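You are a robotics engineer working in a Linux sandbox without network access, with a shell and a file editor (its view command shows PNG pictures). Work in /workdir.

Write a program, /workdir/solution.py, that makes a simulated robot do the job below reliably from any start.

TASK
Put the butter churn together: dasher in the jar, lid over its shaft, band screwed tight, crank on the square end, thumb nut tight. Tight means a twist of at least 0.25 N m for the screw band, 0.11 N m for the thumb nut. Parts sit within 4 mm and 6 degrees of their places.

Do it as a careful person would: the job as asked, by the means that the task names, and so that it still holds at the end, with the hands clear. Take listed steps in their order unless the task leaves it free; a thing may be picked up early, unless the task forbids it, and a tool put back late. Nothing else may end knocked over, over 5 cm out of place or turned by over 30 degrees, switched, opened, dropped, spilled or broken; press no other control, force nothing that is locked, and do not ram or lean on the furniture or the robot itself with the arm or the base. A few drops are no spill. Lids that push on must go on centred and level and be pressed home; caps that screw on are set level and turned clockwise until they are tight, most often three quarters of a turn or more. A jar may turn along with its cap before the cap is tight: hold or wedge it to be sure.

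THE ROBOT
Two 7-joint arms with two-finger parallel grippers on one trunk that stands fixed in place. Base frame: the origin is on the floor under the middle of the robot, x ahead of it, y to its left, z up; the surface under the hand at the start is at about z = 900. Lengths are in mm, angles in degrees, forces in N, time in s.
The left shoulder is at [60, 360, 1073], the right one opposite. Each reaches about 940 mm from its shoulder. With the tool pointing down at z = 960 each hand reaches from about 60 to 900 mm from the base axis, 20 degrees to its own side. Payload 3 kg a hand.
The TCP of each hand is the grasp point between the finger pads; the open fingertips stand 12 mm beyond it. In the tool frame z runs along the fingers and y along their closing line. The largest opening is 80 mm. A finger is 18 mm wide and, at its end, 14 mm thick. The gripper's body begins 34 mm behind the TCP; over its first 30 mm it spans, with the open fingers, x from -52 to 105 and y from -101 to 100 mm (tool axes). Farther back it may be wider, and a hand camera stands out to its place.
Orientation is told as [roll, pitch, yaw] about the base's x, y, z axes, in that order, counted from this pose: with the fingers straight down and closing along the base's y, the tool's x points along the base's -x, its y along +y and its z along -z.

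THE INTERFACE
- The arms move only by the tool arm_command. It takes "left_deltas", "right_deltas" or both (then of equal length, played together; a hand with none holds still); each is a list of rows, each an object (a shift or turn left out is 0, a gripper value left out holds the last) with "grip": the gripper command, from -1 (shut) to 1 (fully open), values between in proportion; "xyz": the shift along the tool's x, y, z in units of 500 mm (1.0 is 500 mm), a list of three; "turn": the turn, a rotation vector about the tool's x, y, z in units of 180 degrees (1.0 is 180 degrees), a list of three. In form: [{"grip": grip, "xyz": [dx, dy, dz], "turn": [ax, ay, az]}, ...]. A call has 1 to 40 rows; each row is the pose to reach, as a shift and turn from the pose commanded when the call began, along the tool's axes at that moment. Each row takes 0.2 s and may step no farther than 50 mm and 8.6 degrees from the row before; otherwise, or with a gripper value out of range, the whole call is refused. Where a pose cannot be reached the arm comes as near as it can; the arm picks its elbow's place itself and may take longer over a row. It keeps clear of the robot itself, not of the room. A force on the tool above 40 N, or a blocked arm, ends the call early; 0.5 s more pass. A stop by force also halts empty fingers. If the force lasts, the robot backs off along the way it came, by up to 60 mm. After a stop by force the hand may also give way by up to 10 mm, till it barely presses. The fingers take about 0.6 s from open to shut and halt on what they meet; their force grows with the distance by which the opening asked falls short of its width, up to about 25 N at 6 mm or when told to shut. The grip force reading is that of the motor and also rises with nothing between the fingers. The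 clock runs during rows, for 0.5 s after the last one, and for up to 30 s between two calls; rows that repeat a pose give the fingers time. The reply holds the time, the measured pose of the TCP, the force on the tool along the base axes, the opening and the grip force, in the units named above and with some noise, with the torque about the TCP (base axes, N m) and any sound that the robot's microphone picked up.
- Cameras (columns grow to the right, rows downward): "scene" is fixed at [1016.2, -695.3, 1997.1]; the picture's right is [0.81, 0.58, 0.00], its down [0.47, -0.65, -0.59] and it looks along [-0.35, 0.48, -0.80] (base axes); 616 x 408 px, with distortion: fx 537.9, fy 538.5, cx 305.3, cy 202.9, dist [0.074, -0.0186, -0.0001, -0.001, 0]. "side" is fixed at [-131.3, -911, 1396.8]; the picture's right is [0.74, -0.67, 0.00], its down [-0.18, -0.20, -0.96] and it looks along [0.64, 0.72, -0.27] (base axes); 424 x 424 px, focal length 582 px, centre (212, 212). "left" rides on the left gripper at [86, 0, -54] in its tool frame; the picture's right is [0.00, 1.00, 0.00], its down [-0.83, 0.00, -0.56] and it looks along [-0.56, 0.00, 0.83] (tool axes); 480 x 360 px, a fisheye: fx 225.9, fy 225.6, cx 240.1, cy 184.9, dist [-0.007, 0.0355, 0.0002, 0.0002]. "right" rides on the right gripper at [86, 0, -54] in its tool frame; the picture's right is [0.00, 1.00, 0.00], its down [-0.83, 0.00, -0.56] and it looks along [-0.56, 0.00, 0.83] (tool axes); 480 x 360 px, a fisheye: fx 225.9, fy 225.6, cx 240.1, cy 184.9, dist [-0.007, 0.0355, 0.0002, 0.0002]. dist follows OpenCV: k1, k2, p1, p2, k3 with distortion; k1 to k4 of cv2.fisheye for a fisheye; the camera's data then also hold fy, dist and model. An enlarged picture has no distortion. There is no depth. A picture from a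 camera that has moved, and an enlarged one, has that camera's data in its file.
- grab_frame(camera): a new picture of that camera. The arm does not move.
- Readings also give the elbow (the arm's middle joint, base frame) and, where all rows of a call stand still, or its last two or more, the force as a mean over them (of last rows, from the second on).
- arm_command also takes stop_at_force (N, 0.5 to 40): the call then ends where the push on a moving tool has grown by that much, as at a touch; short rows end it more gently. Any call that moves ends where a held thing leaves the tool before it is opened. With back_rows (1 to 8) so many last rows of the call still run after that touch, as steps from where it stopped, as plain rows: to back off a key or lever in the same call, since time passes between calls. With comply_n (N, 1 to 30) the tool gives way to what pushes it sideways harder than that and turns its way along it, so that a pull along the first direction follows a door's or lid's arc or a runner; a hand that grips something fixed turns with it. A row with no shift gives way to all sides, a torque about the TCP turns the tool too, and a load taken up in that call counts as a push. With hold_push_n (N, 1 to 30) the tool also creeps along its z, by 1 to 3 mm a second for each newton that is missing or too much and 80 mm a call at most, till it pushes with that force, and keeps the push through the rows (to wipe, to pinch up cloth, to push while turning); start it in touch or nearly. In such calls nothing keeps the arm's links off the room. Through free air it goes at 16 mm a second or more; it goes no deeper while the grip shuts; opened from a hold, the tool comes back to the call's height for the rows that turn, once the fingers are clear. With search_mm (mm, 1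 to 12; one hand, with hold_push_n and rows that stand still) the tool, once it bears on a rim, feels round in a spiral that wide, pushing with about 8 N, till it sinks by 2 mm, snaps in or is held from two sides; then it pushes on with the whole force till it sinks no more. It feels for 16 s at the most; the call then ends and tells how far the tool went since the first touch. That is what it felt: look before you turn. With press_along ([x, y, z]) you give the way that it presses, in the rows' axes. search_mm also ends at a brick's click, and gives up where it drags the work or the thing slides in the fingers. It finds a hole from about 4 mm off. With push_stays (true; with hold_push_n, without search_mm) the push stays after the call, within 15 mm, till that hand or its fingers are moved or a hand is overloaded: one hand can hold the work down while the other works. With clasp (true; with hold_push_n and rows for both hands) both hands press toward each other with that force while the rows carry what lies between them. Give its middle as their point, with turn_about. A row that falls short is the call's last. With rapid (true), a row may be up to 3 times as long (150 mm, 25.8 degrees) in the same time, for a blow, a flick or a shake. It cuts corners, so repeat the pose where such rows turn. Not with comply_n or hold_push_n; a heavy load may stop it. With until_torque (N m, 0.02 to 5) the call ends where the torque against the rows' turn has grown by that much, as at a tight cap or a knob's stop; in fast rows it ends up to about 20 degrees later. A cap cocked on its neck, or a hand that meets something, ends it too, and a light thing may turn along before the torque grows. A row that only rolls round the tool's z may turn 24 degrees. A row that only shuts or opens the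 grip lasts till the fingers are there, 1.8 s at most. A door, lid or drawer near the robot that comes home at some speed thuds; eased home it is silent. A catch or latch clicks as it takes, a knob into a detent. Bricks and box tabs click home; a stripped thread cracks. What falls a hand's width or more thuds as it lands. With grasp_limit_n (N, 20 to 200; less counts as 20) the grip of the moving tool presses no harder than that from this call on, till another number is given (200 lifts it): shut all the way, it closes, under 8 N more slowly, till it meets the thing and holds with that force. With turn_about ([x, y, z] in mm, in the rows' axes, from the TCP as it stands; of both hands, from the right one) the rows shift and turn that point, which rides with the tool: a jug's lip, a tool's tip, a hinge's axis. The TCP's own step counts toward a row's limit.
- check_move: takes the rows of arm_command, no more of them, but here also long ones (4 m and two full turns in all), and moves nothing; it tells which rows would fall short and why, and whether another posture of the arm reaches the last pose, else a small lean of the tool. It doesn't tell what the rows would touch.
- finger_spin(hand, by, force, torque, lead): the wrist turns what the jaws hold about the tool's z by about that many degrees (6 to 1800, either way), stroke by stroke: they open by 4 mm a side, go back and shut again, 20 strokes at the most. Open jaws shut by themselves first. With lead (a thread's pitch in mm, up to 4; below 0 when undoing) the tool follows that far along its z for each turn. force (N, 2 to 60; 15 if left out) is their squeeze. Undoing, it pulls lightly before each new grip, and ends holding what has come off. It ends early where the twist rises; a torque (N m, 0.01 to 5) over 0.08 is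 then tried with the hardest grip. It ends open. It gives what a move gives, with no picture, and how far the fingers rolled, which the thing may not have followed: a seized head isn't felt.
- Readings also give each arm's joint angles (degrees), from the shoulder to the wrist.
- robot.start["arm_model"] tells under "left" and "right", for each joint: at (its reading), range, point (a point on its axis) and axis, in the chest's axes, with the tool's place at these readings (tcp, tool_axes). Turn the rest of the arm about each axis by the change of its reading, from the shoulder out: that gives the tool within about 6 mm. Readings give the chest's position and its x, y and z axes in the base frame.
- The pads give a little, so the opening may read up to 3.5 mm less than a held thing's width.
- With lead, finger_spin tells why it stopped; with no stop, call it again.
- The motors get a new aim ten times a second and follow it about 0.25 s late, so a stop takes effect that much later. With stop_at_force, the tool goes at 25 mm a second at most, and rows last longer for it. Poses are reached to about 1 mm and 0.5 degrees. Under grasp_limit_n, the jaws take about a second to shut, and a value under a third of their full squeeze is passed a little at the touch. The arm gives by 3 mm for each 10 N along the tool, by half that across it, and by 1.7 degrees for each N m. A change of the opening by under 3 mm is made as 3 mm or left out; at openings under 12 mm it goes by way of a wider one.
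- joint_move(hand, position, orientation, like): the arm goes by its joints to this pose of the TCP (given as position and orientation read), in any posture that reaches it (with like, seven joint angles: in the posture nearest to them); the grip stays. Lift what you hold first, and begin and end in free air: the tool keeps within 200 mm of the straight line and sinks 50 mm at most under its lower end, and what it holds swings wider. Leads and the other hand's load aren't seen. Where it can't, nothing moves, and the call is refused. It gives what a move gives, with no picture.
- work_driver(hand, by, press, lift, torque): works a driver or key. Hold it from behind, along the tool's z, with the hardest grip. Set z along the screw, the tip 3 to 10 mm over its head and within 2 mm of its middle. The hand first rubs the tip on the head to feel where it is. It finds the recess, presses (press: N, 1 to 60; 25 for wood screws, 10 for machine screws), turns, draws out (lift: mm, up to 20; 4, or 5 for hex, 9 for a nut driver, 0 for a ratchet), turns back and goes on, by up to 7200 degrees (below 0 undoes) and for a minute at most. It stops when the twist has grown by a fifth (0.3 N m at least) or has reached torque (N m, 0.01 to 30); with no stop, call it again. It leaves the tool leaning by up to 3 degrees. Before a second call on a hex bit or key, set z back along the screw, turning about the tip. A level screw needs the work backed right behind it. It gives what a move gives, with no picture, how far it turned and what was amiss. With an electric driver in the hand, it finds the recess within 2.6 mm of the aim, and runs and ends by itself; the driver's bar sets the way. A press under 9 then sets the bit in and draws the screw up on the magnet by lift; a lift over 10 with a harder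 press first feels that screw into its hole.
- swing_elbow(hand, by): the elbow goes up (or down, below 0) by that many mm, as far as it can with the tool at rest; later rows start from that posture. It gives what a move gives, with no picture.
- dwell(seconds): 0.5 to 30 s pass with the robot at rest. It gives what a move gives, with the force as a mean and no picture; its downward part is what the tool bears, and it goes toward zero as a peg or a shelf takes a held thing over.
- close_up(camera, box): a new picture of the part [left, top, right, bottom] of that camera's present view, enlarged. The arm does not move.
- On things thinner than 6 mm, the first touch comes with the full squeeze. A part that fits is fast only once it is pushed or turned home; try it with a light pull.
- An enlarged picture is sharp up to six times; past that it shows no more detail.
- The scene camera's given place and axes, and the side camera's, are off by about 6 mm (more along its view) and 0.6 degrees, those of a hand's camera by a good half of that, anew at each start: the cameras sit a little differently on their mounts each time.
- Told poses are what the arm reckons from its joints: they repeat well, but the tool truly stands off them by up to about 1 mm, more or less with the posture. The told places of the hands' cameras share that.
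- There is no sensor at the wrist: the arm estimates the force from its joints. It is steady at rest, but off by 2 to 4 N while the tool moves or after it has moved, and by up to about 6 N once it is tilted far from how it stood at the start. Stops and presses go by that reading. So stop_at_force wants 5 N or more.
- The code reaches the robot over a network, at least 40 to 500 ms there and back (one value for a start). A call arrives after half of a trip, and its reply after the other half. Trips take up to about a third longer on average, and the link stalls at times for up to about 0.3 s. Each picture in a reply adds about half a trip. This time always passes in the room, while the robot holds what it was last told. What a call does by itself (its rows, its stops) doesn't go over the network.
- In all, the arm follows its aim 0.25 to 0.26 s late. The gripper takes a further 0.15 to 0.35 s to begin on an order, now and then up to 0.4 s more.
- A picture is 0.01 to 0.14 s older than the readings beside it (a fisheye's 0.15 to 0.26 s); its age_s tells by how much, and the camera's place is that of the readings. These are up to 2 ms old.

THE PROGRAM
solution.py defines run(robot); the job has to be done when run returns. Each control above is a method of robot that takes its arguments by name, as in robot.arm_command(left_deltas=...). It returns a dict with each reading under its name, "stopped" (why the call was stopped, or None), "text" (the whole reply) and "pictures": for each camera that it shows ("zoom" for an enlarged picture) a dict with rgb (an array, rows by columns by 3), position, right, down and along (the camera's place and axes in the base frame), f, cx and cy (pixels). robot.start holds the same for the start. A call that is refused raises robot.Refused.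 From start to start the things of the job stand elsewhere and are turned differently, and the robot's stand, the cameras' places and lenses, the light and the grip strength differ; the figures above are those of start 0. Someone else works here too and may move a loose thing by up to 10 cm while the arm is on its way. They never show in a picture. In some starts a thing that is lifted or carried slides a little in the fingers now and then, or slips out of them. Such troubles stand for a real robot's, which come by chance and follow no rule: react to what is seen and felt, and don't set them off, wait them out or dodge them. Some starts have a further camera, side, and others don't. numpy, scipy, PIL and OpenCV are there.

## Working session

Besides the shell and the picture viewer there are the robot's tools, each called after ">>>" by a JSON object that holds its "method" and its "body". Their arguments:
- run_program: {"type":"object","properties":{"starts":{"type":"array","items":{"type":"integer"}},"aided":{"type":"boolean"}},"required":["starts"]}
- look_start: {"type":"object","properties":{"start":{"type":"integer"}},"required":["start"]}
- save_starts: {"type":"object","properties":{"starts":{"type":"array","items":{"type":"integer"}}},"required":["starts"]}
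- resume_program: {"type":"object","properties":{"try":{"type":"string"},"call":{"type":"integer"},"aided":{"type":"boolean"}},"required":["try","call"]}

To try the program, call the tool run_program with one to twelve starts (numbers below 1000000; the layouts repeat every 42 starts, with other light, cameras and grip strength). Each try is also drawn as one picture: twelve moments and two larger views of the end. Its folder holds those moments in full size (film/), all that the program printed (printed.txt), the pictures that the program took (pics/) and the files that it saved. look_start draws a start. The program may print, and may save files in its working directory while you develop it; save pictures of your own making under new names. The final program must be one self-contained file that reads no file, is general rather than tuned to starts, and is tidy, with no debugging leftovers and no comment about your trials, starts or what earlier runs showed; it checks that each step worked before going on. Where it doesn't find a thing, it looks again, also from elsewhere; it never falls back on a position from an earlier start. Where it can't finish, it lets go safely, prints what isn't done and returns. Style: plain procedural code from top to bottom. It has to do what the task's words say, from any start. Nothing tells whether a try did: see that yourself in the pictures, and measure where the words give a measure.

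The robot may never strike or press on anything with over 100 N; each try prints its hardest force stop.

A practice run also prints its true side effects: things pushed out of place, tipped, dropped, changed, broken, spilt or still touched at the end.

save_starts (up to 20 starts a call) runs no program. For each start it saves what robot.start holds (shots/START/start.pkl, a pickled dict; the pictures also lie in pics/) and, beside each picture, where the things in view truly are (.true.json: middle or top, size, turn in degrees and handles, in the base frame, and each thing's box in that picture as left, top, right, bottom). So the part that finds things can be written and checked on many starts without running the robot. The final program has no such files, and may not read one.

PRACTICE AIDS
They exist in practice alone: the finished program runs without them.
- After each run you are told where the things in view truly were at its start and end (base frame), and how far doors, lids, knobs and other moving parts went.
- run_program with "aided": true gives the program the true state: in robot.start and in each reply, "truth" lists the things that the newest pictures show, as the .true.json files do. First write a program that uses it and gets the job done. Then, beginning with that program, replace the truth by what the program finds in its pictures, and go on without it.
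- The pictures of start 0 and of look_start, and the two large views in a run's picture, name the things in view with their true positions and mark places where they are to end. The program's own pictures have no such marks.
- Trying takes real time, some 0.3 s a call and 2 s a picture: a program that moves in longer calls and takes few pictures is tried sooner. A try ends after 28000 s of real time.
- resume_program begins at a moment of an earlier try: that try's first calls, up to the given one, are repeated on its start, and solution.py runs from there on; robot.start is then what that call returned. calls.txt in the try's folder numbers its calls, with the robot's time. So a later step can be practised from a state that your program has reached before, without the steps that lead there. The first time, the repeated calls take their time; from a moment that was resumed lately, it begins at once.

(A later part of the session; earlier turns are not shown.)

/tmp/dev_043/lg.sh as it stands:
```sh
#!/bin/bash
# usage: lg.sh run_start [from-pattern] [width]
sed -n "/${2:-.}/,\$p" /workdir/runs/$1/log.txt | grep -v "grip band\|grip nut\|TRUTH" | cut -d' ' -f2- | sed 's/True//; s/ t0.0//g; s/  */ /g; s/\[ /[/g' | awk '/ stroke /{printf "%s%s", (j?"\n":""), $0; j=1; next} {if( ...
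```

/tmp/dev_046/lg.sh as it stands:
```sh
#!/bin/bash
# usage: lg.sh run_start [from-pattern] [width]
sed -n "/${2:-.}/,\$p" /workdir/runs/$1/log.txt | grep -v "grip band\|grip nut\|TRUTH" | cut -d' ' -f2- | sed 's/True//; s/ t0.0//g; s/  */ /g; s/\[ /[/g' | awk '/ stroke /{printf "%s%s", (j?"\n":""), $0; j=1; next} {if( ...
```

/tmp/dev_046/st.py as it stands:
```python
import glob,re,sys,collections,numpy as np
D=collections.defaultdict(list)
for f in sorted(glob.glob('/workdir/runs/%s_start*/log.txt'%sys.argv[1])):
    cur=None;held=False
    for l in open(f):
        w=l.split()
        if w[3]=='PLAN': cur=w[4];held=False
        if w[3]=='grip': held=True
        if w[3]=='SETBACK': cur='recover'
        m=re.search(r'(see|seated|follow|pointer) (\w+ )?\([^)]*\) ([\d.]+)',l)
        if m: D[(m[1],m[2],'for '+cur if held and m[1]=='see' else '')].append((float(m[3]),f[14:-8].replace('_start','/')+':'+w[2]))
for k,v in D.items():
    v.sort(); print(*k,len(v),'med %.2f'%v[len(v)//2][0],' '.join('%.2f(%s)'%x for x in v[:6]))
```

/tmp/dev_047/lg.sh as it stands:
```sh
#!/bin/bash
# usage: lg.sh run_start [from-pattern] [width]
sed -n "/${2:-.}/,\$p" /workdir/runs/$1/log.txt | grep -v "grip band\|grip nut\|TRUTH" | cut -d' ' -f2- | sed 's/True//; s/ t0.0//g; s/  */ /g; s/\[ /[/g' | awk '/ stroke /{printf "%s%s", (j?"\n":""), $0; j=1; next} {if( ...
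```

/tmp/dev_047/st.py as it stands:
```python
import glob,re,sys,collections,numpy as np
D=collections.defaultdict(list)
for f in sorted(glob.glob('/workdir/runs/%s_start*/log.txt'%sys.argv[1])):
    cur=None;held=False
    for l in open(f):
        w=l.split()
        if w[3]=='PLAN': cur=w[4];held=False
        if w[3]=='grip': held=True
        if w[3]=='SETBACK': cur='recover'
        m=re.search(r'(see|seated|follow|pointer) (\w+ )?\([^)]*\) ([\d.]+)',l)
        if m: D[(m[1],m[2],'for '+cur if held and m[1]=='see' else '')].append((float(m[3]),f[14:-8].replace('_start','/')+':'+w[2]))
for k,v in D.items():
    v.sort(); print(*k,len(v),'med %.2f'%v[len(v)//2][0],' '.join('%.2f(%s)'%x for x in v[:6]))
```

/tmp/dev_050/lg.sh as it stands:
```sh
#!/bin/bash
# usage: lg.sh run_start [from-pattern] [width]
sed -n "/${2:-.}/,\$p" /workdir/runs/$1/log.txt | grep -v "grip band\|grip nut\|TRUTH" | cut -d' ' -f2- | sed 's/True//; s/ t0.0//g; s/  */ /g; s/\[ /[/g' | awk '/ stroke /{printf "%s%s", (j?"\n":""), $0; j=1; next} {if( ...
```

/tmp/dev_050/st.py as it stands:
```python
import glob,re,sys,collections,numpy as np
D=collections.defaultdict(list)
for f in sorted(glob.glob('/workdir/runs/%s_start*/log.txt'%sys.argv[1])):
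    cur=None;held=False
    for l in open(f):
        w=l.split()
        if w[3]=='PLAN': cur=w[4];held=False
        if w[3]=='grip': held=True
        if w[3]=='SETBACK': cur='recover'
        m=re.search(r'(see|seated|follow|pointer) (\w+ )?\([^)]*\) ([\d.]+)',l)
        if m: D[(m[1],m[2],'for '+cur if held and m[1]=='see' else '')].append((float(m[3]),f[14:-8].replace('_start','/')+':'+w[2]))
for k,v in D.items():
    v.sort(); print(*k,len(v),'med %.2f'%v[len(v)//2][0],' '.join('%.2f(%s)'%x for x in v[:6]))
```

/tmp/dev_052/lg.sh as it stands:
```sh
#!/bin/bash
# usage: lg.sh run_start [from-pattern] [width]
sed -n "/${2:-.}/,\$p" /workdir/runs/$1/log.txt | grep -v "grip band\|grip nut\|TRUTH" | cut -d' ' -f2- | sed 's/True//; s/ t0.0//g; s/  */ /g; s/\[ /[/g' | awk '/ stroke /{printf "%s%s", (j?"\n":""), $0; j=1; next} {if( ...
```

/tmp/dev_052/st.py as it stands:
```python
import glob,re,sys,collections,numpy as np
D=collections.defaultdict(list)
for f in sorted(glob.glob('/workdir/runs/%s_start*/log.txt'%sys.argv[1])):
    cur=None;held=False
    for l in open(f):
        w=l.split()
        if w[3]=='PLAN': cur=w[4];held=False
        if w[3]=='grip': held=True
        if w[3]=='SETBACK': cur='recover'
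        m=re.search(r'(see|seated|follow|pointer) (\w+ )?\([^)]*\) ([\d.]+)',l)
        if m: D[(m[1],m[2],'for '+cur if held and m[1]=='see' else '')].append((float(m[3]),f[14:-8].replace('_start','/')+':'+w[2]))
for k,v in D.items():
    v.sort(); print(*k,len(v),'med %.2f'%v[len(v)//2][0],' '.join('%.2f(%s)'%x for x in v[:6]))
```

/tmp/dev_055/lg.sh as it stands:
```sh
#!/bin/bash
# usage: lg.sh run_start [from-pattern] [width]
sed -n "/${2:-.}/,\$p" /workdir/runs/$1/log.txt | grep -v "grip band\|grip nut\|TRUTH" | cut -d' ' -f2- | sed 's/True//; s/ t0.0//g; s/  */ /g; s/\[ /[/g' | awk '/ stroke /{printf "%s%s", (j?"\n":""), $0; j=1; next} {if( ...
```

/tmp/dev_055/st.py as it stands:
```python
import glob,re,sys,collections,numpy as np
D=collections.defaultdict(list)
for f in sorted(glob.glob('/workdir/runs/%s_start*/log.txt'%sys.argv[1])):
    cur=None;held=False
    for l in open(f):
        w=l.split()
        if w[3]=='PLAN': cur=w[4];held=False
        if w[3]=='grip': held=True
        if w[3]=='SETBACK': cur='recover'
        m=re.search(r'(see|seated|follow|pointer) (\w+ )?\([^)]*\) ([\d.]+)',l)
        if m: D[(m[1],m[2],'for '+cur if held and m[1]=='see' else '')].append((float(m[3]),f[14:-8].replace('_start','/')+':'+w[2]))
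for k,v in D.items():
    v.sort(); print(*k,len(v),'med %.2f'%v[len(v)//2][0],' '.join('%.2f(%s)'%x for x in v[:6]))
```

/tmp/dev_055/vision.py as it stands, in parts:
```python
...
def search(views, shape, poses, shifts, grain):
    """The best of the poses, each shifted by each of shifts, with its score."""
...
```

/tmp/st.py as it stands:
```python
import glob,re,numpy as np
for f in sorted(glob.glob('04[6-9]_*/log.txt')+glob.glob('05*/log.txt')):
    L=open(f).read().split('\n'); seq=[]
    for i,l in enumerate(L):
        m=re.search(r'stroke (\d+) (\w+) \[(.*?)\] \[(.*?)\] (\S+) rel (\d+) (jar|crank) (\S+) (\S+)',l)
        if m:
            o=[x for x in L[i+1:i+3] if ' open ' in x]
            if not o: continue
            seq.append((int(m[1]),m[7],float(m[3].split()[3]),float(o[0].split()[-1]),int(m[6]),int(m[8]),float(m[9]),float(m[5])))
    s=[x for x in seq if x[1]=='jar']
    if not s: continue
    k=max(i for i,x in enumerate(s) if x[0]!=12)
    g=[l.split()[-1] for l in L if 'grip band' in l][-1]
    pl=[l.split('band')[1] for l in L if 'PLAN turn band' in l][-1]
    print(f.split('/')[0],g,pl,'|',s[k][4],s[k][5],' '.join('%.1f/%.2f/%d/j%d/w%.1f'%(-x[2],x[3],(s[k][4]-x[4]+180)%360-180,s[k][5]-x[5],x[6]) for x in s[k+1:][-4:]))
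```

```bash
cd /workdir/dev; ./lg.sh 058_start40 "CHECKPOINT tighten_band" 260 | sed -n 1,50p; grep -n "^c20[5-9]\|^c21[0-3]" ../runs/058_start40/joints.txt; for s in 37 86; do grep -A9 "PLAN shift" ../runs/058_start$s/log.txt | cut -c1-170; done
```

```text
c201 v66 CHECKPOINT tighten_band_
c201 v66 PLAN crank left relay 32 [681. -96. 933. -110. 30.] [651. 298. 933. -87. 30.] [21. 23.]
c204 v67 see crank (725.8 -63.9 900.2 y-142.4) 0.88 {0.3 -0.5 0.2 y-0 t0}
c206 v68 see crank (725.9 -63.5 900.7 y-142.2) 0.85 {0.4 -0.2 0.7 y-0 t0}
c208 v69 see crank (726.0 -64.5 900.0 y-142.6) 0.83 {0.4 -1.0 0.0 y-1 t0}
c209 v69 grip crank 16.00 24.20
c211 v69 SOUND heard: thud
c211 v69 SETBACK the left hand did not get there (stopped in row 18 (left hand): the held thing left the tool; the commanded pose is now the measured one) 
c212 v69 SOUND heard: thud, thud, thud, thud
c247 v85 survey crank 1148,477 0.31 nut 663,33 0.62 jar 685,152 0.47
c255 v88 examine crank [974.04 138.13 908. ]
c255 v88 rests crank (991.6 133.6 901.1 y-177.4) 0.47 (958.3 125.6 910.5 y36.0 t90.0) 0.42 (995.5 144.7 911.0 y170.4 t90.0) 0.42 {'name': 'crank', 'centre': [895.0, 605.0, 9.0], 'size': [74.0, 19.0, 42.0], 'yaw': -107.0, 'tilt': 90, 'foot_top_z': [-2.0, 20.0]}
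c263 v91 examine crank [1035.15 -523.48 908. ]
c263 v91 rests crank (1047.5 -498.3 900.5 y179.9) 0.25 (1033.0 -503.7 910.6 y-178.7 t90.0) 0.30 (982.8 -522.6 911.0 y-4.1 t90.0) 0.35 {'name': 'crank', 'centre': [895.0, 605.0, 9.0], 'size': [74.0, 19.0, 42.0], 'yaw': -107.0, 'tilt': 90, 'foot_top_z': [-2.0, 2
c271 v94 examine crank [1117.32 477. 914.3 ]
c271 v94 rests crank (1084.0 425.9 901.3 y94.0) 0.25 (1081.3 424.9 909.9 y76.3 t90.0) 0.35 (1101.3 486.0 910.8 y-125.2 t90.0) 0.26 {'name': 'crank', 'centre': [895.0, 605.0, 9.0], 'size': [74.0, 19.0, 42.0], 'yaw': -107.0, 'tilt': 90, 'foot_top_z': [-2.0, 20.0
c279 v97 examine crank [947.65 627.3 908. ]
c279 v97 rests crank (926.1 642.8 901.5 y-2.7) 0.27 (952.2 632.2 911.1 y-178.7 t90.0) 0.33 (979.3 646.4 910.7 y-178.9 t90.0) 0.29 {'name': 'crank', 'centre': [895.0, 605.0, 9.0], 'size': [74.0, 19.0, 42.0], 'yaw': -107.0, 'tilt': 90, 'foot_top_z': [-2.0, 20.0]
c283 v98 REACH left hand out of reach, approached as far as the arm can: row 2 (row 2: the arm is stretched; short by 17.0 mm and 0.0 degrees) [10.1, 49.6, 27.2, 27.6, -19.8, 119.9, 4.7] [-22.2, -37.2, -1.0, 130.1, -0.4, 87.2, -68.0]
c284 v99 seated crank (680.3 152.3 1079.5 y163.6 t1.1) 0.50 over -0.5 {-241.1 -444.8 1091.1 y-89 t90}
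c285 v99 CHECKPOINT recover_crank
c285 v99 PLAN nut left 3 [662. 33. 917. 40. 15.] [680. 152. 1116. -6. 15.] [30. 27.]
c288 v100 see nut (663.2 33.6 900.8 y-5.0) 0.79 {0.2 -0.4 0.8 y-122 t0}
c290 v101 see nut (663.4 34.0 900.1 y-5.0) 0.77 {0.4 -0.0 0.1 y-122 t0}
c292 v102 see nut (663.2 33.8 900.4 y-5.0) 0.74 {0.2 -0.2 0.4 y-122 t0}
c297 v103 held nut [-0. 0. -0.2 0. -0.2 -0. ] [0.3 0. -0.1 0. -1.7 -0. ] 0.73 0.82 {-0.1 -0.0 0.9 y-105 t0} {0.0 -0.1 1.0 y-105 t0}
c300 v105 see churn (686.9 151.5 900.9 y-5.0) 0.58 {0.9 0.5 0.9 y-28 t0}
c300 v105 see dasher (686.7 150.8 907.1 y29.1) 0.82 {-0.3 -0.2 -0.1 y-3 t0}
c302 v106 held nut [-0. 0. -0. 0. 0. 0.] [-0.1 0. 0. 0.1 0.1 0. ] 0.81 0.81 {0.2 0.2 0.4 y-105 t2} {0.2 0.2 0.4 y-105 t2}
c303 v107 see dasher (686.7 150.9 907.2 y29.1) 0.82 {-0.3 -0.1 -0.1 y-3 t0}
c304 v107 lower 0.00 [0.6 0.4 0.8] 19.30
c309 v109 seated nut (686.6 150.9 1099.3 y-50.9 t0.1) 0.75 over -0.4 {0.6 -0.1 0.3 y-107 t1}
c311 v109 CHECKPOINT run_errand_nut
c311 v109 PLAN turn nut left 0 -50.00 160 -110 75 23
c314 v110 follow nut (686.7 150.5 1098.8 y-50.9) 0.85
c316 v111 follow nut (686.9 150.5 1098.6 y-50.9) 0.83
c320 v113 follow nut (686.6 150.4 1098.7 y-50.9) 0.83
c320 v113 pointer (684.8 151.3 1079.5 y137.7 t0.9) 0.57 {-230.5 -435.7 1091.5 y-115 t90}
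c323 v113 stroke 160 [-0.22 -0.33 -0.32 -160. ] [-1. 2.6 0.8] 0.03 rel 10 crank -107 19.10 [0.9 0.2 -1. ] o-0.01 d0.04 | (686.6 150.8 1099.0 y-50.9) 0.84
c328 v115 pointer (685.8 151.0 1079.4 y133.2 t0.6) 0.49 {-228.0 -434.4 1091.4 y-120 t90}
c328 v115 SETBACK the crank is not where it was 
c363 v131 survey jar 686,152 0.46
c363 v131 CHECKPOINT recover_nut
c363 v131 PLAN turn nut left 0 -50.00 160 -130 75 23
c366 v132 follow nut (686.6 150.3 1098.6 y-50.9) 0.90
c368 v133 follow nut (687.0 150.2 1098.6 y-50.9) 0.83
c372 v135 follow nut (686.8 150.4 1098.6 y-50.9) 0.83
c372 v135 pointer (685.8 150.9 1079.2 y132.9 t1.0) 0.51 {-227.9 -434.5 1091.3 y-120 t90}
c375 v135 stroke 160 [-0.28 0.1 -0.16 -159.7 ] [0.5 1.2 0.6] 0.06 rel 210 crank -107 20.20 [0. -0.6 -1.4] o0.04 d0.02 | (686.8 150.8 1098.4 y-50.9) 0.81
c380 v137 pointer (685.8 151.1 1079.2 y133.1 t0.5) 0.48 {-227.9 -434.2 1091.3 y-120 t90}
148:c205 left [689.1, -76.6, 964.2, -108.8, 30.1, -0.1] [15.2, 45.3, 20.0, 73.5, 18.3, 58.9, -88.9]
149:c207 left [681.9, -96.7, 932.5, -108.3, 30.1, -0.1] [17.0, 48.1, 20.0, 73.5, 18.0, 55.2, -88.1]
150:c209 left [682.1, -96.5, 932.9, -108.4, 29.7, 0.1] [17.2, 48.0, 19.8, 73.6, 17.7, 55.0, -88.0]
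151:c210 left [703.7, -37.5, 1022.7, -108.4, 29.8, -0.1] [11.6, 41.0, 20.3, 71.9, 18.0, 65.6, -88.8]
152:c211 left [648.9, 332.0, 1166.8, -87.6, 30.1, 0.0] [-15.6, 5.1, 9.5, 100.8, 29.9, 78.0, -101.0]
153:c212 left [648.7, 332.1, 1166.9, -87.6, 30.1, 0.0] [-15.6, 5.1, 9.5, 100.9, 29.9, 78.0, -101.1]
154:c213 left [648.0, 332.4, 1166.8, -87.6, 30.1, 0.0] [-15.6, 5.1, 9.5, 101.0, 29.9, 78.0, -101.1]
394 c199 v66 PLAN shift left 10 [  0. 100.   0.] [ 710.  -37. 1056.   75.  -50.    0.] 3.41 (np.float64(20.67525142392454), False)
423 c202 v67 see churn (710.0 -38.8 900.3 y-5.0 t0.0) 0.78 {1.0 0.2 0.3 y-23 t0}
426 c204 v68 see churn (710.0 -38.8 899.8 y-5.0 t0.0) 0.75 {1.0 0.2 -0.2 y-23 t0}
431 c206 v68 grip churn 68.00 24.10
437 c209 v68 lower [ 0.22 -0.36  0.47] [-0.6  1.2 -3.3] None
444 c212 v68 shifted (710.3 60.9 899.8 y-5.0 t0.0)
444 c213 v68 TRUTH jar[709, 61, 975]y18t0 dasher[708, 60, 1006]y-86t1 lid[709, 61, 1061]y-156t0 band[709, 61, 1046]y-145t0 crank[825, -58, 921]y-14t0 nut[826, -144, 907]y
444 c213 v68 CHECKPOINT run_errand_crank
444 c213 v68 PLAN crank right  21 [797. -50. 917. 153. -15.] [ 710.   61. 1096.  173.  -15.] [24. 21.]
455 c216 v69 see crank (797.8 -50.7 901.6 y-14.5 t0.0) 0.91 {-0.9 0.5 1.6 y-0 t0}
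492 c252 v80 PLAN shift left 45 [ 0. 50.  0.] [ 756.   18. 1056. -180.  -50.    0.] 20.97 (np.float64(29.862443490101388), False)
523 c256 v81 see churn (757.5 17.7 900.6 y0.0 t0.0) 0.67 {0.5 -0.3 0.6 y-156 t0}
527 c258 v82 see churn (757.4 17.8 900.3 y0.0 t0.0) 0.66 {0.4 -0.2 0.3 y-156 t0}
532 c260 v82 grip churn 67.90 38.90
537 c263 v82 lower [0.17 0.44 0.08] [-0.3  1.2 -7.4] None
544 c266 v82 shifted (757.6 68.2 900.3 y0.0 t0.0)
544 c267 v82 TRUTH jar[759, 67, 975]y156t0 dasher[758, 67, 1006]y-9t0 lid[759, 68, 1061]y-20t0 band[759, 67, 1046]y113t0 crank[787, 63, 1098]y-9t7 nut[907, -127, 907]y124
544 c267 v82 CHECKPOINT run_errand_nut
544 c267 v82 PLAN nut right  30 [ 907. -128.  917.  170.  -50.] [ 755.   68. 1117.  175.  -50.] [16. 41.]
553 c270 v83 see nut (906.9 -127.5 901.2 y-0.0 t0.0) 0.75 {-0.1 -0.5 1.2 y-124 t0}
```

View /workdir/runs/058_start40/film.png

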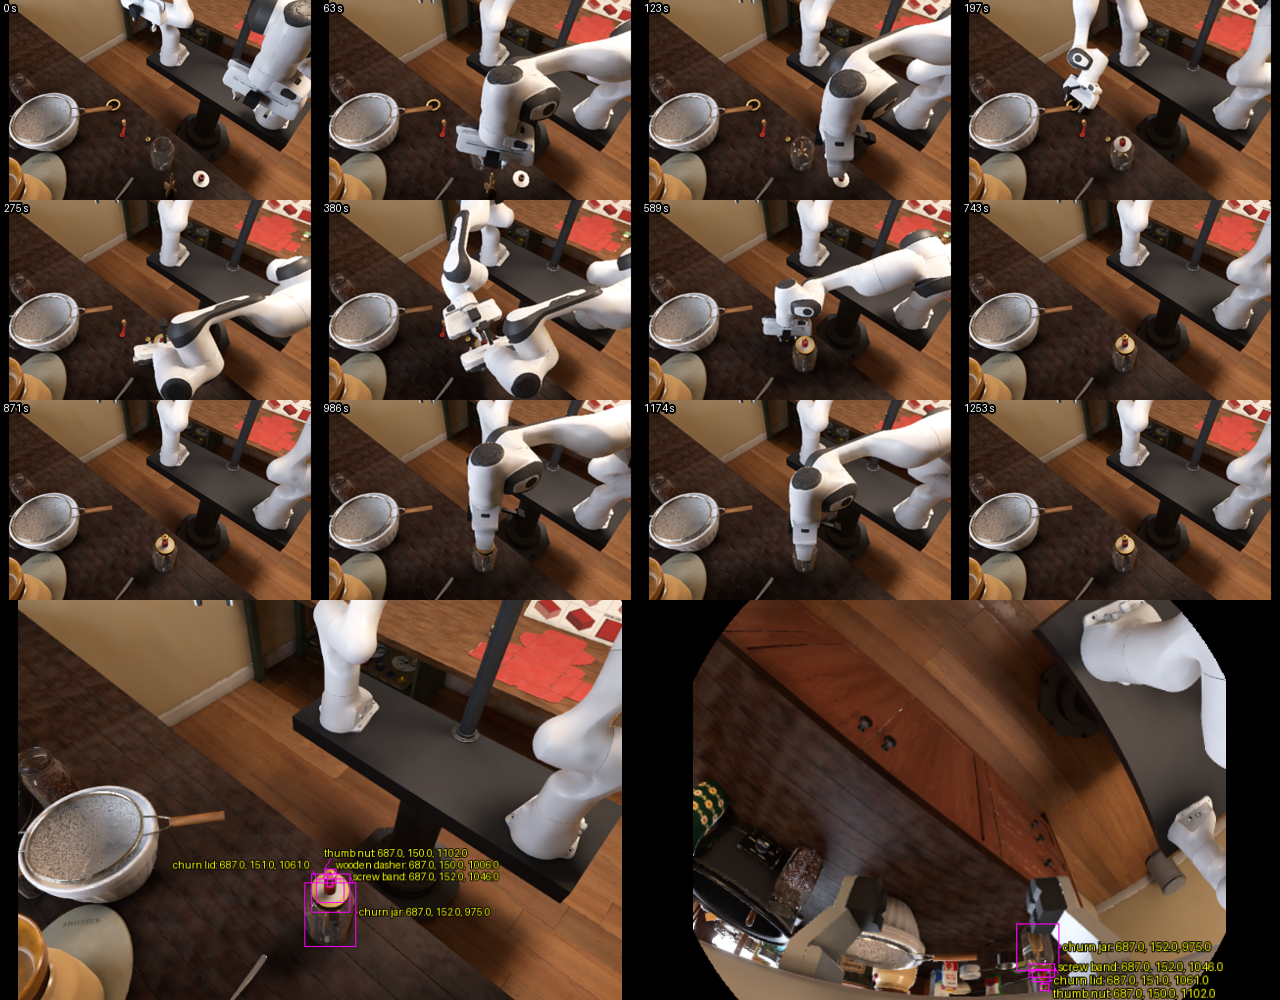

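View /workdir/runs/056_start36/film.png

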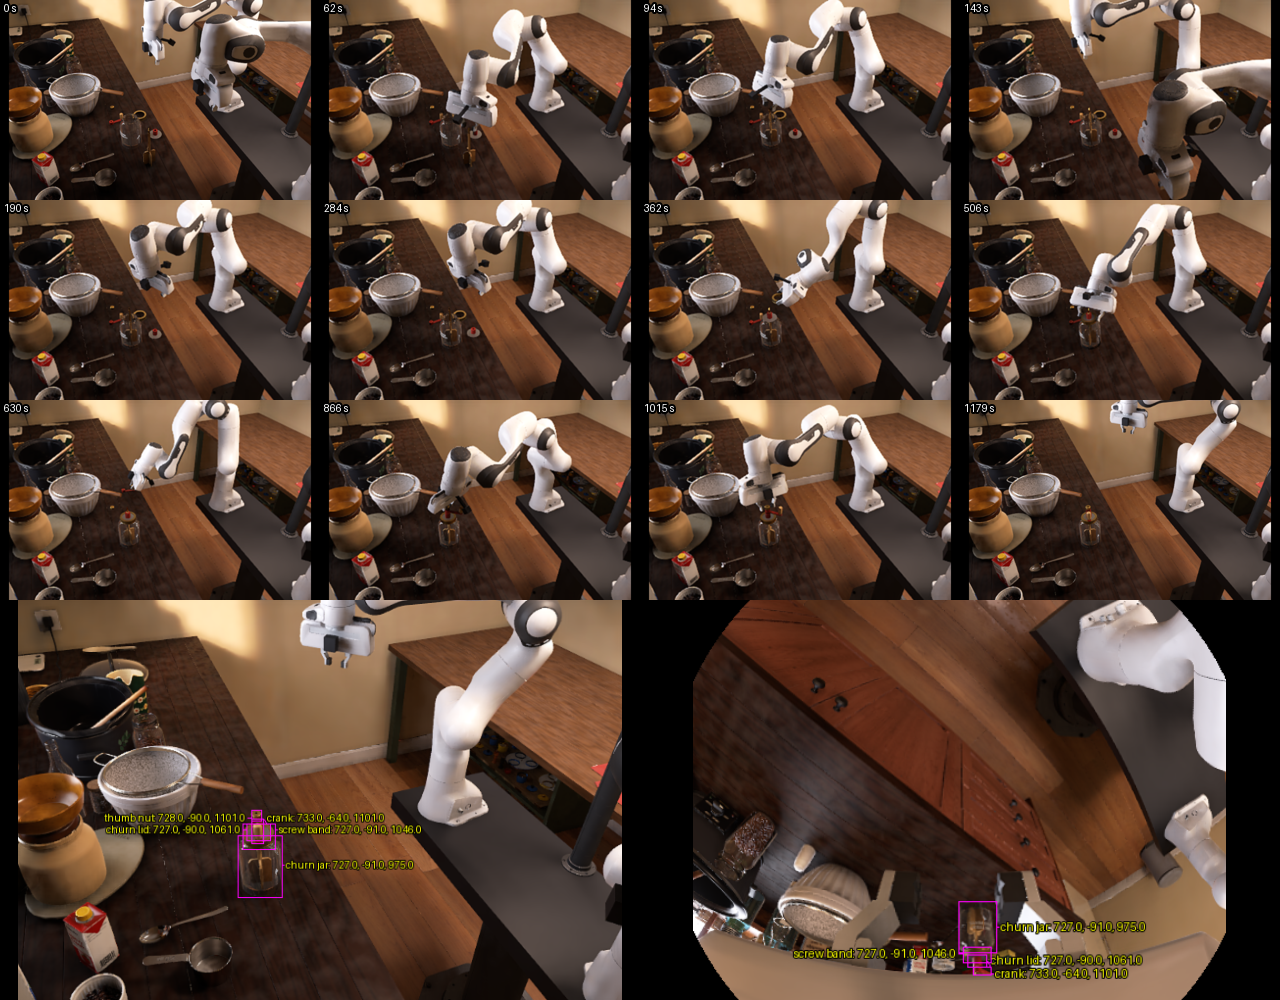

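View /workdir/runs/056_start40/film.png

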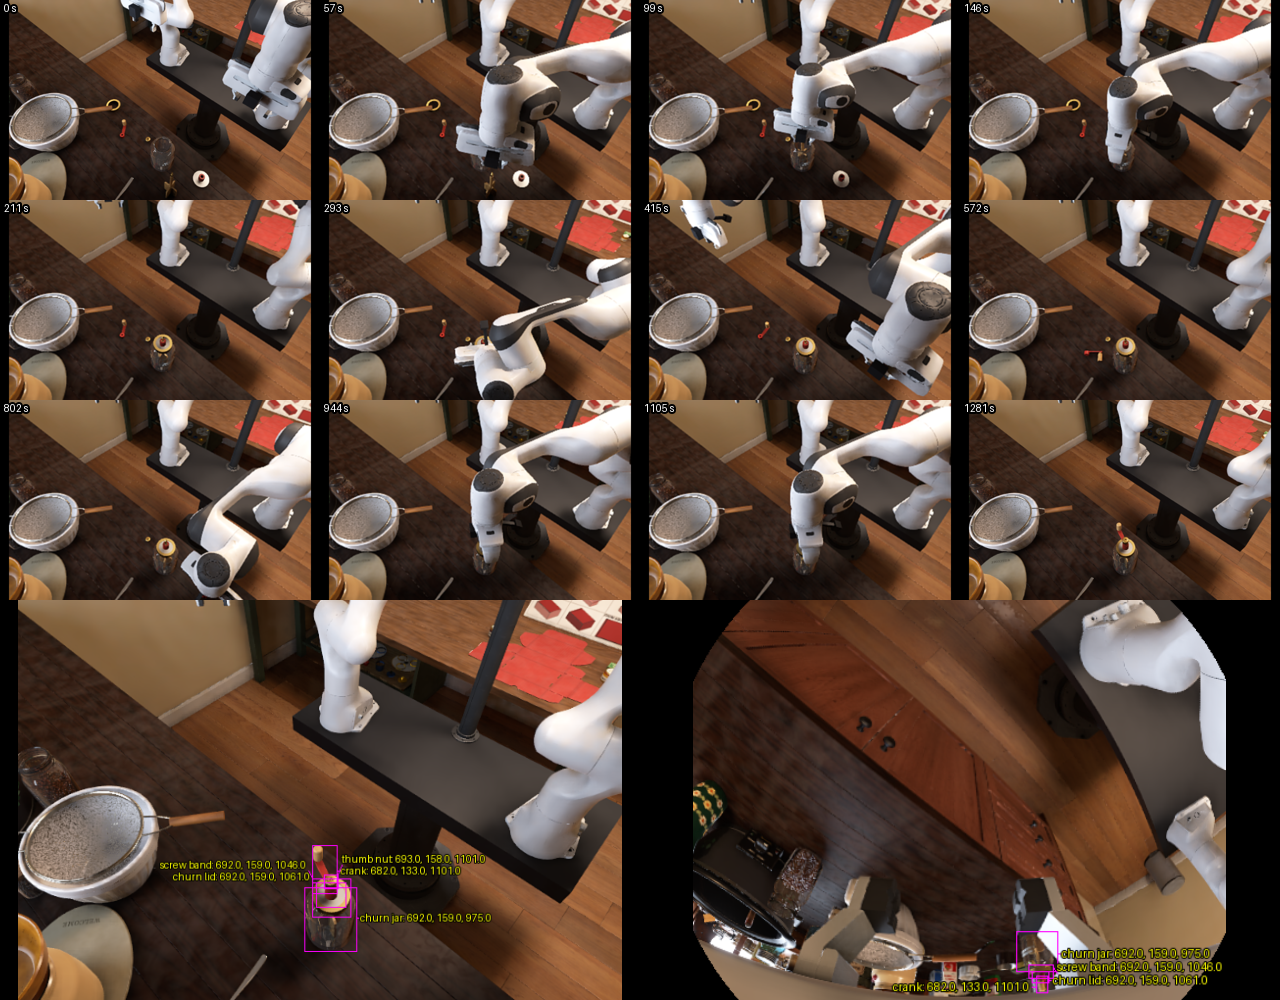

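```bash
cd /workdir/runs; head -c 600 056_start36/calls.txt; ls 056_start36/pics | wc -l; ls 056_start36/pics | sed -n 1,60p | tr '\n' ' '; echo; grep -h "left the tool" 04[689]_*/log.txt 05[1-8]_*/log.txt | grep -o "row [0-9]*" | sort | uniq -c; for f in 04[689]_*/log.txt 05[1-8]_*/log.txt; do grep -B12 "left the tool" $f | grep "PLAN\|left the tool" | sed "s|^|${f%%/*} |" | sed 's/SETBACK the \(left\|right\) hand did not get there//' | cut -c1-130; done
```

```text
1 1.8 s arm_command
2 1.9 s close_up
3 2.3 s grab_frame
4 2.4 s close_up
5 2.9 s grab_frame
6 4.9 s arm_command
7 5.0 s grab_frame
8 5.1 s grab_frame
9 7.1 s arm_command
10 7.2 s grab_frame
11 7.3 s grab_frame
12 9.3 s arm_command
13 9.3 s grab_frame
14 9.4 s grab_frame
15 13.2 s arm_command
16 13.3 s grab_frame
17 13.4 s grab_frame
18 16.2 s arm_command
19 16.3 s grab_frame
20 16.4 s grab_frame
21 18.4 s arm_command
22 18.5 s grab_frame
23 18.6 s grab_frame
24 20.6 s arm_command
25 20.6 s grab_frame
26 20.8 s grab_frame
27 25.0 s arm_command
28 25.7 s arm_command
29 26.5 s arm_command
30 27.3434
000_left.json 000_left.png 000_right.json 000_right.png 000_scene.json 000_scene.png 000_side.json 000_side.png 002_zoom.json 002_zoom.png 003_left.json 003_left.png 004_zoom.json 004_zoom.png 005_right.json 005_right.png 007_left.json 007_left.png 008_right.json 008_right.png 011_left.json 011_left.png 012_right.json 012_right.png 014_left.json 014_left.png 015_right.json 015_right.png 018_left.json 018_left.png 019_right.json 019_right.png 021_left.json 021_left.png 022_right.json 022_right.png 025_left.json 025_left.png 026_right.json 026_right.png 028_left.json 028_left.png 029_right.json 029_right.png 039_zoom.json 039_zoom.png 042_zoom.json 042_zoom.png 044_zoom.json 044_zoom.png 050_zoom.json 050_zoom.png 051_zoom.json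 051_zoom.png 052_zoom.json 052_zoom.png 055_zoom.json 055_zoom.png 057_zoom.json 057_zoom.png 
      1 row 1
      1 row 18
      2 row 3
     15 row 4
      1 row 6
046_start14 81 c58 v30 PLAN lid left  0 [520. 208. 931.  80.  -0.] [ 593.   46. 1076.   81.   -0.] [30. 31.]
046_start14 101 c67 v33  (stopped in row 4 (left hand): the held thing left the tool; the commanded pose is now the measured one)
046_start20 345 c193 v71 PLAN nut right  1 [ 527. -126.  916.  110.   -0.] [ 542.   10. 1115.  129.    0.] [29. 48.]
046_start20 365 c202 v74  (stopped in row 4 (right hand): the held thing left the tool; the commanded pose is now the measured one
046_start8 102 c59 v30 PLAN lid left  0 [590. 169. 931.  80.  -0.] [ 649.    2. 1075.   77.   -0.] [30. 28.]
046_start8 124 c68 v33  (stopped in row 4 (left hand): the held thing left the tool; the commanded pose is now the measured one)
046_start8 519 c276 v102 PLAN crank right  8 [ 715. -290.  917.  149.  -50.] [ 655.   -2. 1096.  151.  -50.] [29. 42.]
046_start8 540 c285 v105  (stopped in row 4 (right hand): the held thing left the tool; the commanded pose is now the measured one
046_start9 33 c30 v18 PLAN dasher left  0 [ 645.  199. 1069.   50.   -0.] [ 555.   68. 1076.   50.   -0.] [30. 30.]
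046_start9 61 c39 v21  (stopped in row 4 (left hand): the held thing left the tool; the commanded pose is now the measured one)
046_start9 109 c74 v37 PLAN dasher left  0 [ 645.  200. 1069.   30.   -0.] [ 555.   68. 1076.   30.   -0.] [30. 44.]
046_start9 137 c83 v40  (stopped in row 4 (left hand): the held thing left the tool; the commanded pose is now the measured one)
048_start28 26 c30 v18 PLAN dasher right  1 [ 574.    3. 1069.   70.   -0.] [ 664.  -98. 1076.  130.   -0.] [30. 29.]
048_start28 52 c39 v21  (stopped in row 4 (right hand): the held thing left the tool; the commanded pose is now the measured one) 
049_start43 431 c241 v79 PLAN nut right  2 [ 705. -318.  917.    0.   15.] [ 697.  -44. 1116.  -40.   15.] [30. 26.]
049_start43 450 c250 v82  (stopped in row 3 (right hand): the held thing left the tool; the commanded pose is now the measured one
049_start45 94 c58 v30 PLAN lid right  2 [ 667. -126.  931.  210.   -0.] [ 509.  198. 1076.  208.   -0.] [30. 24.]
049_start45 115 c67 v33  (stopped in row 4 (right hand): the held thing left the tool; the commanded pose is now the measured one)
051_start55 429 c214 v69 PLAN crank left  3 [ 656.  201.  917. -125.   15.] [ 679.    9. 1096.  -69.   15.] [30. 31.]
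051_start55 454 c224 v72  (stopped in row 4 (left hand): the held thing left the tool; the commanded pose is now the measured one)
051_start55 534 c268 v91 PLAN crank left relay 140 [699. 303. 917. 107. -15.] [633. 188. 931. 107. -60.] [30. 17.]
051_start55 568 c280 v94  (stopped in row 6 (left hand): the held thing left the tool; the commanded pose is now the measured one)
051_start58 31 c30 v18 PLAN dasher right  2 [ 581.  -91. 1069.  120.  -15.] [ 718.  -55. 1076.  185.  -15.] [30. 29.]
051_start58 69 c39 v21  (stopped in row 4 (right hand): the held thing left the tool; the commanded pose is now the measured one) 
052_start103 149 c84 v40 PLAN band right relay 34 [684. -73. 917. 130.  15.] [ 584. -137.  917.  112.   15.] [20. 27.]
052_start103 170 c93 v43  (stopped in row 4 (right hand): the held thing left the tool; the commanded pose is now the measured one
052_start65 109 c59 v30 PLAN lid right  3 [ 689. -151.  931.   60.   15.] [ 709.  -20. 1075.   58.   15.] [30. 20.]
052_start65 130 c68 v33  (stopped in row 3 (right hand): the held thing left the tool; the commanded pose is now the measured one)
052_start66 105 c58 v30 PLAN lid left  8 [ 692.  157.  931. -140.   15.] [ 584.  161. 1075. -143.   15.] [24. 30.]
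052_start66 125 c67 v33  (stopped in row 4 (left hand): the held thing left the tool; the commanded pose is now the measured one) 
052_start66 686 c345 v111 PLAN nut right  4 [621.  57. 917.  80.  30.] [ 588.  155. 1117.  104.   30.] [30. 32.]
052_start66 710 c354 v114  (stopped in row 4 (right hand): the held thing left the tool; the commanded pose is now the measured on
053_start103 604 c310 v112 PLAN crank left  9 [ 585.  176.  917. -189.   15.] [ 582.    2. 1096. -144.   15.] [23. 36.]
053_start103 632 c320 v115  (stopped in row 1 (left hand): the held thing left the tool; the commanded pose is now the measured on
053_start66 99 c59 v30 PLAN lid left  9 [692. 159. 930.  50. -42.] [ 583.  162. 1077.   52.  -42.] [30. 18.]
053_start66 119 c68 v33  (stopped in row 4 (left hand): the held thing left the tool; the commanded pose is now the measured one) 
053_start84 29 c30 v18 PLAN dasher right  3 [ 789.  -11. 1069.   40.   30.] [ 662.  -11. 1075.   33.   30.] [30. 25.]
053_start84 62 c39 v21  (stopped in row 4 (right hand): the held thing left the tool; the commanded pose is now the measured one) 
058_start40 397 c201 v66 PLAN crank left relay 32 [ 681.  -96.  933. -110.   30.] [651. 298. 933. -87.  30.] [21. 23.]
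058_start40 429 c211 v69  (stopped in row 18 (left hand): the held thing left the tool; the commanded pose is now the measured one
```

```bash
cd /workdir/dev; python3 st.py '05[1-8]' | grep "seated\|pointer" | cut -c1-260; python3 - <<'E'
import glob,re,collections,numpy as np
D=collections.defaultdict(list)
for f in sorted(glob.glob('/workdir/runs/05[1-8]_start*/log.txt')):
    last=None
    for l in open(f):
        m=re.search(r' (see|seated|follow) (\w+) \(([-\d.]+) ([-\d.]+)',l)
        if not m: continue
        p=np.array([float(m[3]),float(m[4])])
        if m[1]=='seated' and last is not None: D[m[2]].append((round(np.linalg.norm(p-last),1),f[14:-8]))
        last=p
for k,v in D.items(): print(k,len(v),sorted(v)[::-1][:6])
E
grep -h "seated" ../runs/0[45]*/log.txt | awk '{print}' | grep -B0 "seated" | awk '{for(i=1;i<=NF;i++) if($i=="over"){ if ($(i-1)<0.62) print}}' | cut -c1-140
```

```text
dasher 43 [(np.float64(143.1), '051_start58'), (np.float64(2.3), '057_start90'), (np.float64(2.2), '052_start103'), (np.float64(2.0), '053_start88'), (np.float64(1.6), '053_start66'), (np.float64(1.4), '053_start63')]
lid 40 [(np.float64(1.8), '053_start66'), (np.float64(1.8), '051_start53'), (np.float64(1.7), '053_start87'), (np.float64(1.6), '053_start88'), (np.float64(1.5), '053_start84'), (np.float64(1.5), '052_start59')]
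band 40 [(np.float64(1.6), '051_start59'), (np.float64(1.3), '058_start40'), (np.float64(1.3), '051_start56'), (np.float64(1.2), '053_start86'), (np.float64(1.1), '057_start66'), (np.float64(1.0), '053_start90')]
crank 40 [(np.float64(221.6), '058_start40'), (np.float64(3.0), '051_start61'), (np.float64(2.3), '052_start103'), (np.float64(2.2), '057_start90'), (np.float64(2.0), '053_start69'), (np.float64(1.9), '053_start88')]
nut 40 [(np.float64(2.1), '053_start58'), (np.float64(1.7), '052_start63'), (np.float64(1.6), '051_start52'), (np.float64(1.2), '053_start66'), (np.float64(1.2), '051_start56'), (np.float64(1.1), '057_start66')]
96 c56 v30 seated dasher (686.8 -35.6 913.0 y1.2 t0.1) 0.56 over 6.5
82 c55 v30 seated dasher (667.8 -40.8 906.6 y-0.9 t0.2) 0.56 over 0.4
88 c58 v30 seated dasher (761.1 -71.1 907.6 y35.5 t0.1) 0.58 over -0.6 {0.2 -0.3 0.4 y1 t0}
554 c340 v141 seated nut (536.9 14.9 1100.5 y-0.6 t0.0) 0.24 over -0.0 {27.9 155.9 197.5 y-127 t90}
78 c58 v30 seated dasher (608.1 13.5 909.0 y62.9 t0.0) 0.54 over 3.1 {-0.8 -0.5 1.8 y178 t0}
427 c273 v90 seated nut (720.3 9.0 1098.0 y13.8 t0.0) 0.55 over -1.2 {-0.7 1.0 -1.0 y117 t0}
188 c112 v51 seated dasher (667.1 -94.7 907.8 y29.9 t0.0) 0.16 over 0.1 {477.1 71.3 986.6 y91 t90}
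319 c184 v81 seated dasher (667.6 -93.6 907.8 y20.9 t0.0) 0.19 over 0.1 {477.6 72.4 986.5 y82 t90}
442 c256 v111 seated dasher (667.5 -93.5 907.6 y17.3 t0.0) 0.19 over -0.1 {477.5 72.5 986.4 y78 t90}
568 c328 v141 seated dasher (667.1 -97.0 907.7 y25.8 t0.0) 0.17 over 0.0 {477.1 69.0 986.5 y87 t90}
693 c400 v171 seated dasher (661.7 -92.1 907.7 y-34.0 t0.0) 0.16 over 0.0 {471.7 73.9 986.5 y27 t90}
815 c472 v201 seated dasher (660.0 -94.1 907.7 y33.7 t0.0) 0.14 over 0.0 {470.0 71.9 986.5 y95 t90}
942 c544 v231 seated dasher (667.4 -93.6 907.6 y16.6 t0.0) 0.18 over -0.1 {477.4 72.4 986.4 y78 t90}
548 c305 v112 seated crank (773.4 -79.4 1080.3 y5.0 t1.0) 0.47 over -0.5 {12.2 204.2 180.6 y95 t0}
672 c377 v142 seated crank (772.5 -80.4 1080.4 y-165.1 t0.3) 0.41 over -0.3 {-41.7 193.5 180.5 y-75 t0}
793 c449 v172 seated crank (773.7 -78.6 1080.5 y4.9 t0.4) 0.47 over -0.2 {12.9 204.7 180.4 y95 t0}
913 c521 v202 seated crank (772.5 -80.1 1080.4 y-164.8 t0.3) 0.43 over -0.3 {-41.6 193.8 180.6 y-75 t0}
1040 c593 v232 seated crank (773.4 -80.1 1080.4 y-165.2 t0.6) 0.43 over -0.3 {-40.9 193.7 180.2 y-75 t0}
1163 c665 v262 seated crank (772.6 -79.5 1080.3 y5.2 t0.9) 0.47 over -0.4 {11.4 203.9 180.7 y95 t0}
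1283 c737 v292 seated crank (772.1 -80.0 1080.6 y-164.6 t0.2) 0.43 over -0.1 {-42.1 193.8 180.6 y-75 t0}
81 c58 v30 seated dasher (668.1 -40.3 906.5 y0.9 t0.1) 0.55 over 0.9 {-1.1 0.8 -0.8 y176 t0}
592 c339 v112 seated nut (753.2 70.6 1098.7 y32.3 t0.1) 0.57 over -2.1 {0.2 -0.4 -0.3 y51 t0}
553 c340 v114 seated nut (744.3 50.7 1098.9 y-2.8 t0.2) 0.56 over -0.7 {-0.7 0.7 -0.1 y-60 t0}
435 c270 v86 seated nut (674.0 -98.7 1100.1 y6.5 t0.2) 0.57 over -0.2 {-1.0 0.3 1.1 y-105 t0}
645 c342 v132 seated band (666.4 -125.4 898.2 y5.0 t1.1) 0.34 over -0.0 {1197.4 1461.7 898.2 y-63 t0}
221 c112 v51 seated dasher (716.9 -51.3 907.7 y-12.0 t0.0) 0.30 over 0.0 {138.9 13.7 987.5 y-41 t100}
956 c452 v193 seated dasher (717.0 -51.4 907.6 y-13.8 t0.0) 0.30 over -0.1 {139.0 13.6 987.4 y-43 t100}
1132 c524 v223 seated dasher (717.1 -51.8 907.8 y-14.6 t0.0) 0.28 over 0.1 {139.1 13.2 987.5 y-44 t100}
96 c57 v30 seated dasher (537.6 12.7 908.0 y41.1 t0.2) 0.52 over 0.3 {0.3 -0.5 0.8 y-94 t0}
89 c57 v30 seated dasher (710.1 1.5 907.2 y28.9 t0.0) 0.59 over 1.1 {-0.9 -0.5 -0.0 y94 t0}
84 c57 v30 seated dasher (709.6 0.6 907.1 y20.8 t0.1) 0.57 over -0.3 {-0.2 0.7 -0.1 y76 t0}
87 c58 v30 seated dasher (734.7 -99.6 907.0 y11.6 t0.1) 0.50 over 0.7 {1.8 0.7 -0.3 y-163 t0}
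560 c284 v99 seated crank (680.3 152.3 1079.5 y163.6 t1.1) 0.50 over -0.5 {-241.1 -444.8 1091.1 y-89 t90}Traceback (most recent call last):
  File "/workdir/dev/st.py", line 7, in <module>
    if w[3]=='PLAN': cur=w[4];held=False
       ~^^^
IndexError: list index out of range
```

```bash
cd /workdir/dev; sed -i "s/        w=l.split()/        w=l.split()+['']*5/" st.py; python3 st.py '05[1-8]' | cut -c1-230; echo; python3 - <<'E'
import glob,re,collections,numpy as np
D=collections.defaultdict(list)
for f in sorted(glob.glob('/workdir/runs/04[689]_start*/log.txt')+glob.glob('/workdir/runs/05[1-8]_start*/log.txt')):
    for l in open(f):
        m=re.search(r' (seated \w+|pointer) \([^)]*\) ([\d.]+) .*\{([-\d.]+) ([-\d.]+) ([-\d.]+)',l)
        if m: D[m[1],max(abs(float(m[k])) for k in (3,4,5))<12].append((float(m[2]),f[14:-8]))
for k,v in sorted(D.items()): print(k,len(v),sorted(v,reverse=not k[1])[:6])
E
```

```text
see dasher   129 med 0.89 0.60(058/86:v20) 0.66(053/86:v20) 0.69(058/86:v19) 0.71(053/86:v19) 0.71(058/37:v19) 0.73(058/37:v20)
see churn  for dasher 41 med 0.78 0.70(052/58:v25) 0.71(053/85:v25) 0.72(051/52:v25) 0.74(051/47:v25) 0.74(052/52:v25) 0.74(057/66:v27)
see jar  for dasher 82 med 0.77 0.70(052/58:v25) 0.70(057/90:v30) 0.71(051/47:v28) 0.71(051/53:v28) 0.71(052/28:v25) 0.71(052/58:v28)
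seated dasher   43 med 0.77 0.28(051/58:v223) 0.30(051/58:v193) 0.30(051/58:v51) 0.50(053/88:v30) 0.52(051/62:v30) 0.57(053/69:v30)
see lid   131 med 0.86 0.09(051/56:v32) 0.66(057/90:v36) 0.67(051/53:v33) 0.68(052/28:v33) 0.69(053/86:v33) 0.71(058/37:v33)
see churn  for lid 40 med 0.75 0.65(051/62:v36) 0.65(053/103:v36) 0.67(053/85:v36) 0.67(057/90:v40) 0.68(052/103:v36) 0.70(053/87:v36)
see dasher  for lid 80 med 0.86 0.62(052/103:v38) 0.65(052/103:v36) 0.71(053/71:v38) 0.73(051/57:v38) 0.74(058/86:v36) 0.75(053/66:v58)
seated lid   40 med 0.87 0.71(053/86:v40) 0.72(053/88:v40) 0.75(051/59:v40) 0.76(052/28:v40) 0.77(052/89:v40) 0.77(053/69:v40)
see band   143 med 0.95 0.13(053/103:v42) 0.66(051/50:v42) 0.67(052/68:v42) 0.76(052/59:v42) 0.77(051/56:v64) 0.84(053/87:v42)
see churn  for band 41 med 0.76 0.61(051/62:v46) 0.67(051/59:v75) 0.67(052/59:v46) 0.68(051/59:v46) 0.68(053/87:v46) 0.69(058/40:v46)
see lid  for band 123 med 0.82 0.56(052/59:v48) 0.60(052/59:v50) 0.61(051/62:v48) 0.63(051/62:v50) 0.66(051/62:v46) 0.67(052/63:v48)
seated band   40 med 0.89 0.75(051/52:v52) 0.79(052/69:v52) 0.80(051/51:v52) 0.81(053/87:v52) 0.81(058/40:v52) 0.83(051/62:v52)
follow band   514 med 0.93 0.38(051/52:v63) 0.81(058/39:v54) 0.82(051/62:v54) 0.82(057/66:v81) 0.83(051/52:v84) 0.83(052/52:v61)
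see crank   201 med 0.84 0.43(053/103:v90) 0.56(051/51:v66) 0.58(052/69:v85) 0.64(051/55:v69) 0.65(053/103:v137) 0.66(052/103:v88)
see churn  for crank 44 med 0.67 0.39(051/62:v68) 0.50(053/88:v75) 0.51(052/59:v71) 0.55(053/103:v146) 0.57(051/59:v100) 0.57(052/63:v107)
see dasher  for crank 87 med 0.74 0.41(052/103:v96) 0.42(052/103:v148) 0.42(052/63:v82) 0.44(052/103:v123) 0.46(052/103:v94) 0.46(052/63:v80)
seated crank   40 med 0.76 0.50(058/40:v99) 0.66(051/62:v72) 0.68(052/64:v76) 0.69(051/61:v78) 0.69(053/69:v76) 0.70(053/85:v79)
see nut   131 med 0.73 0.51(058/86:v84) 0.54(051/52:v98) 0.58(051/51:v77) 0.59(051/55:v165) 0.60(051/47:v81) 0.60(051/47:v82)
see churn  for nut 41 med 0.54 0.35(051/62:v78) 0.36(051/52:v101) 0.44(051/55:v169) 0.44(053/58:v87) 0.46(052/28:v82) 0.46(052/59:v81)
see dasher  for nut 82 med 0.76 0.53(053/87:v80) 0.54(051/55:v169) 0.61(058/37:v84) 0.62(058/37:v86) 0.64(051/62:v80) 0.65(051/50:v87)
seated nut   40 med 0.70 0.62(051/52:v105) 0.62(052/52:v83) 0.62(053/71:v89) 0.62(058/39:v86) 0.64(051/51:v84) 0.65(051/47:v89)
follow nut   859 med 0.81 0.50(052/89:v105) 0.60(051/47:v109) 0.64(055/86:v124) 0.66(055/86:v96) 0.67(051/53:v99) 0.67(053/84:v114)
pointer None  765 med 0.85 0.45(058/40:v177) 0.46(058/40:v217) 0.48(058/40:v137) 0.48(058/40:v197) 0.49(058/40:v115) 0.49(058/40:v157)
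see churn   24 med 0.80 0.66(057/66:v99) 0.66(058/86:v82) 0.67(058/86:v81) 0.69(057/90:v85) 0.71(057/66:v100) 0.71(057/90:v86)

('pointer', False) 21 [(0.58, '046_start8'), (0.57, '058_start40'), (0.55, '058_start40'), (0.55, '049_start70'), (0.54, '058_start40'), (0.53, '058_start40')]
('pointer', True) 1254 [(0.58, '049_start70'), (0.58, '053_start90'), (0.59, '053_start84'), (0.6, '046_start8'), (0.62, '049_start70'), (0.62, '049_start70')]
('seated band', True) 71 [(0.75, '051_start52'), (0.77, '048_start27'), (0.79, '052_start69'), (0.8, '048_start26'), (0.8, '051_start51'), (0.81, '046_start17')]
('seated crank', False) 8 [(0.5, '058_start40'), (0.47, '049_start47'), (0.47, '049_start47'), (0.47, '049_start47'), (0.43, '049_start47'), (0.43, '049_start47')]
('seated crank', True) 68 [(0.65, '049_start70'), (0.66, '051_start62'), (0.68, '049_start45'), (0.68, '052_start64'), (0.69, '046_start23'), (0.69, '051_start61')]
('seated dasher', False) 10 [(0.3, '051_start58'), (0.3, '051_start58'), (0.28, '051_start58'), (0.19, '048_start28'), (0.19, '048_start28'), (0.18, '048_start28')]
('seated dasher', True) 72 [(0.5, '053_start88'), (0.52, '051_start62'), (0.54, '046_start21'), (0.55, '049_start48'), (0.57, '053_start69'), (0.59, '052_start69')]
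('seated lid', True) 71 [(0.66, '049_start67'), (0.68, '049_start44'), (0.68, '049_start60'), (0.71, '053_start86'), (0.72, '053_start88'), (0.75, '051_start59')]
('seated nut', False) 1 [(0.24, '046_start20')]
('seated nut', True) 68 [(0.55, '048_start27'), (0.56, '049_start60'), (0.57, '049_start54'), (0.57, '049_start70'), (0.62, '051_start52'), (0.62, '052_start52')]
```

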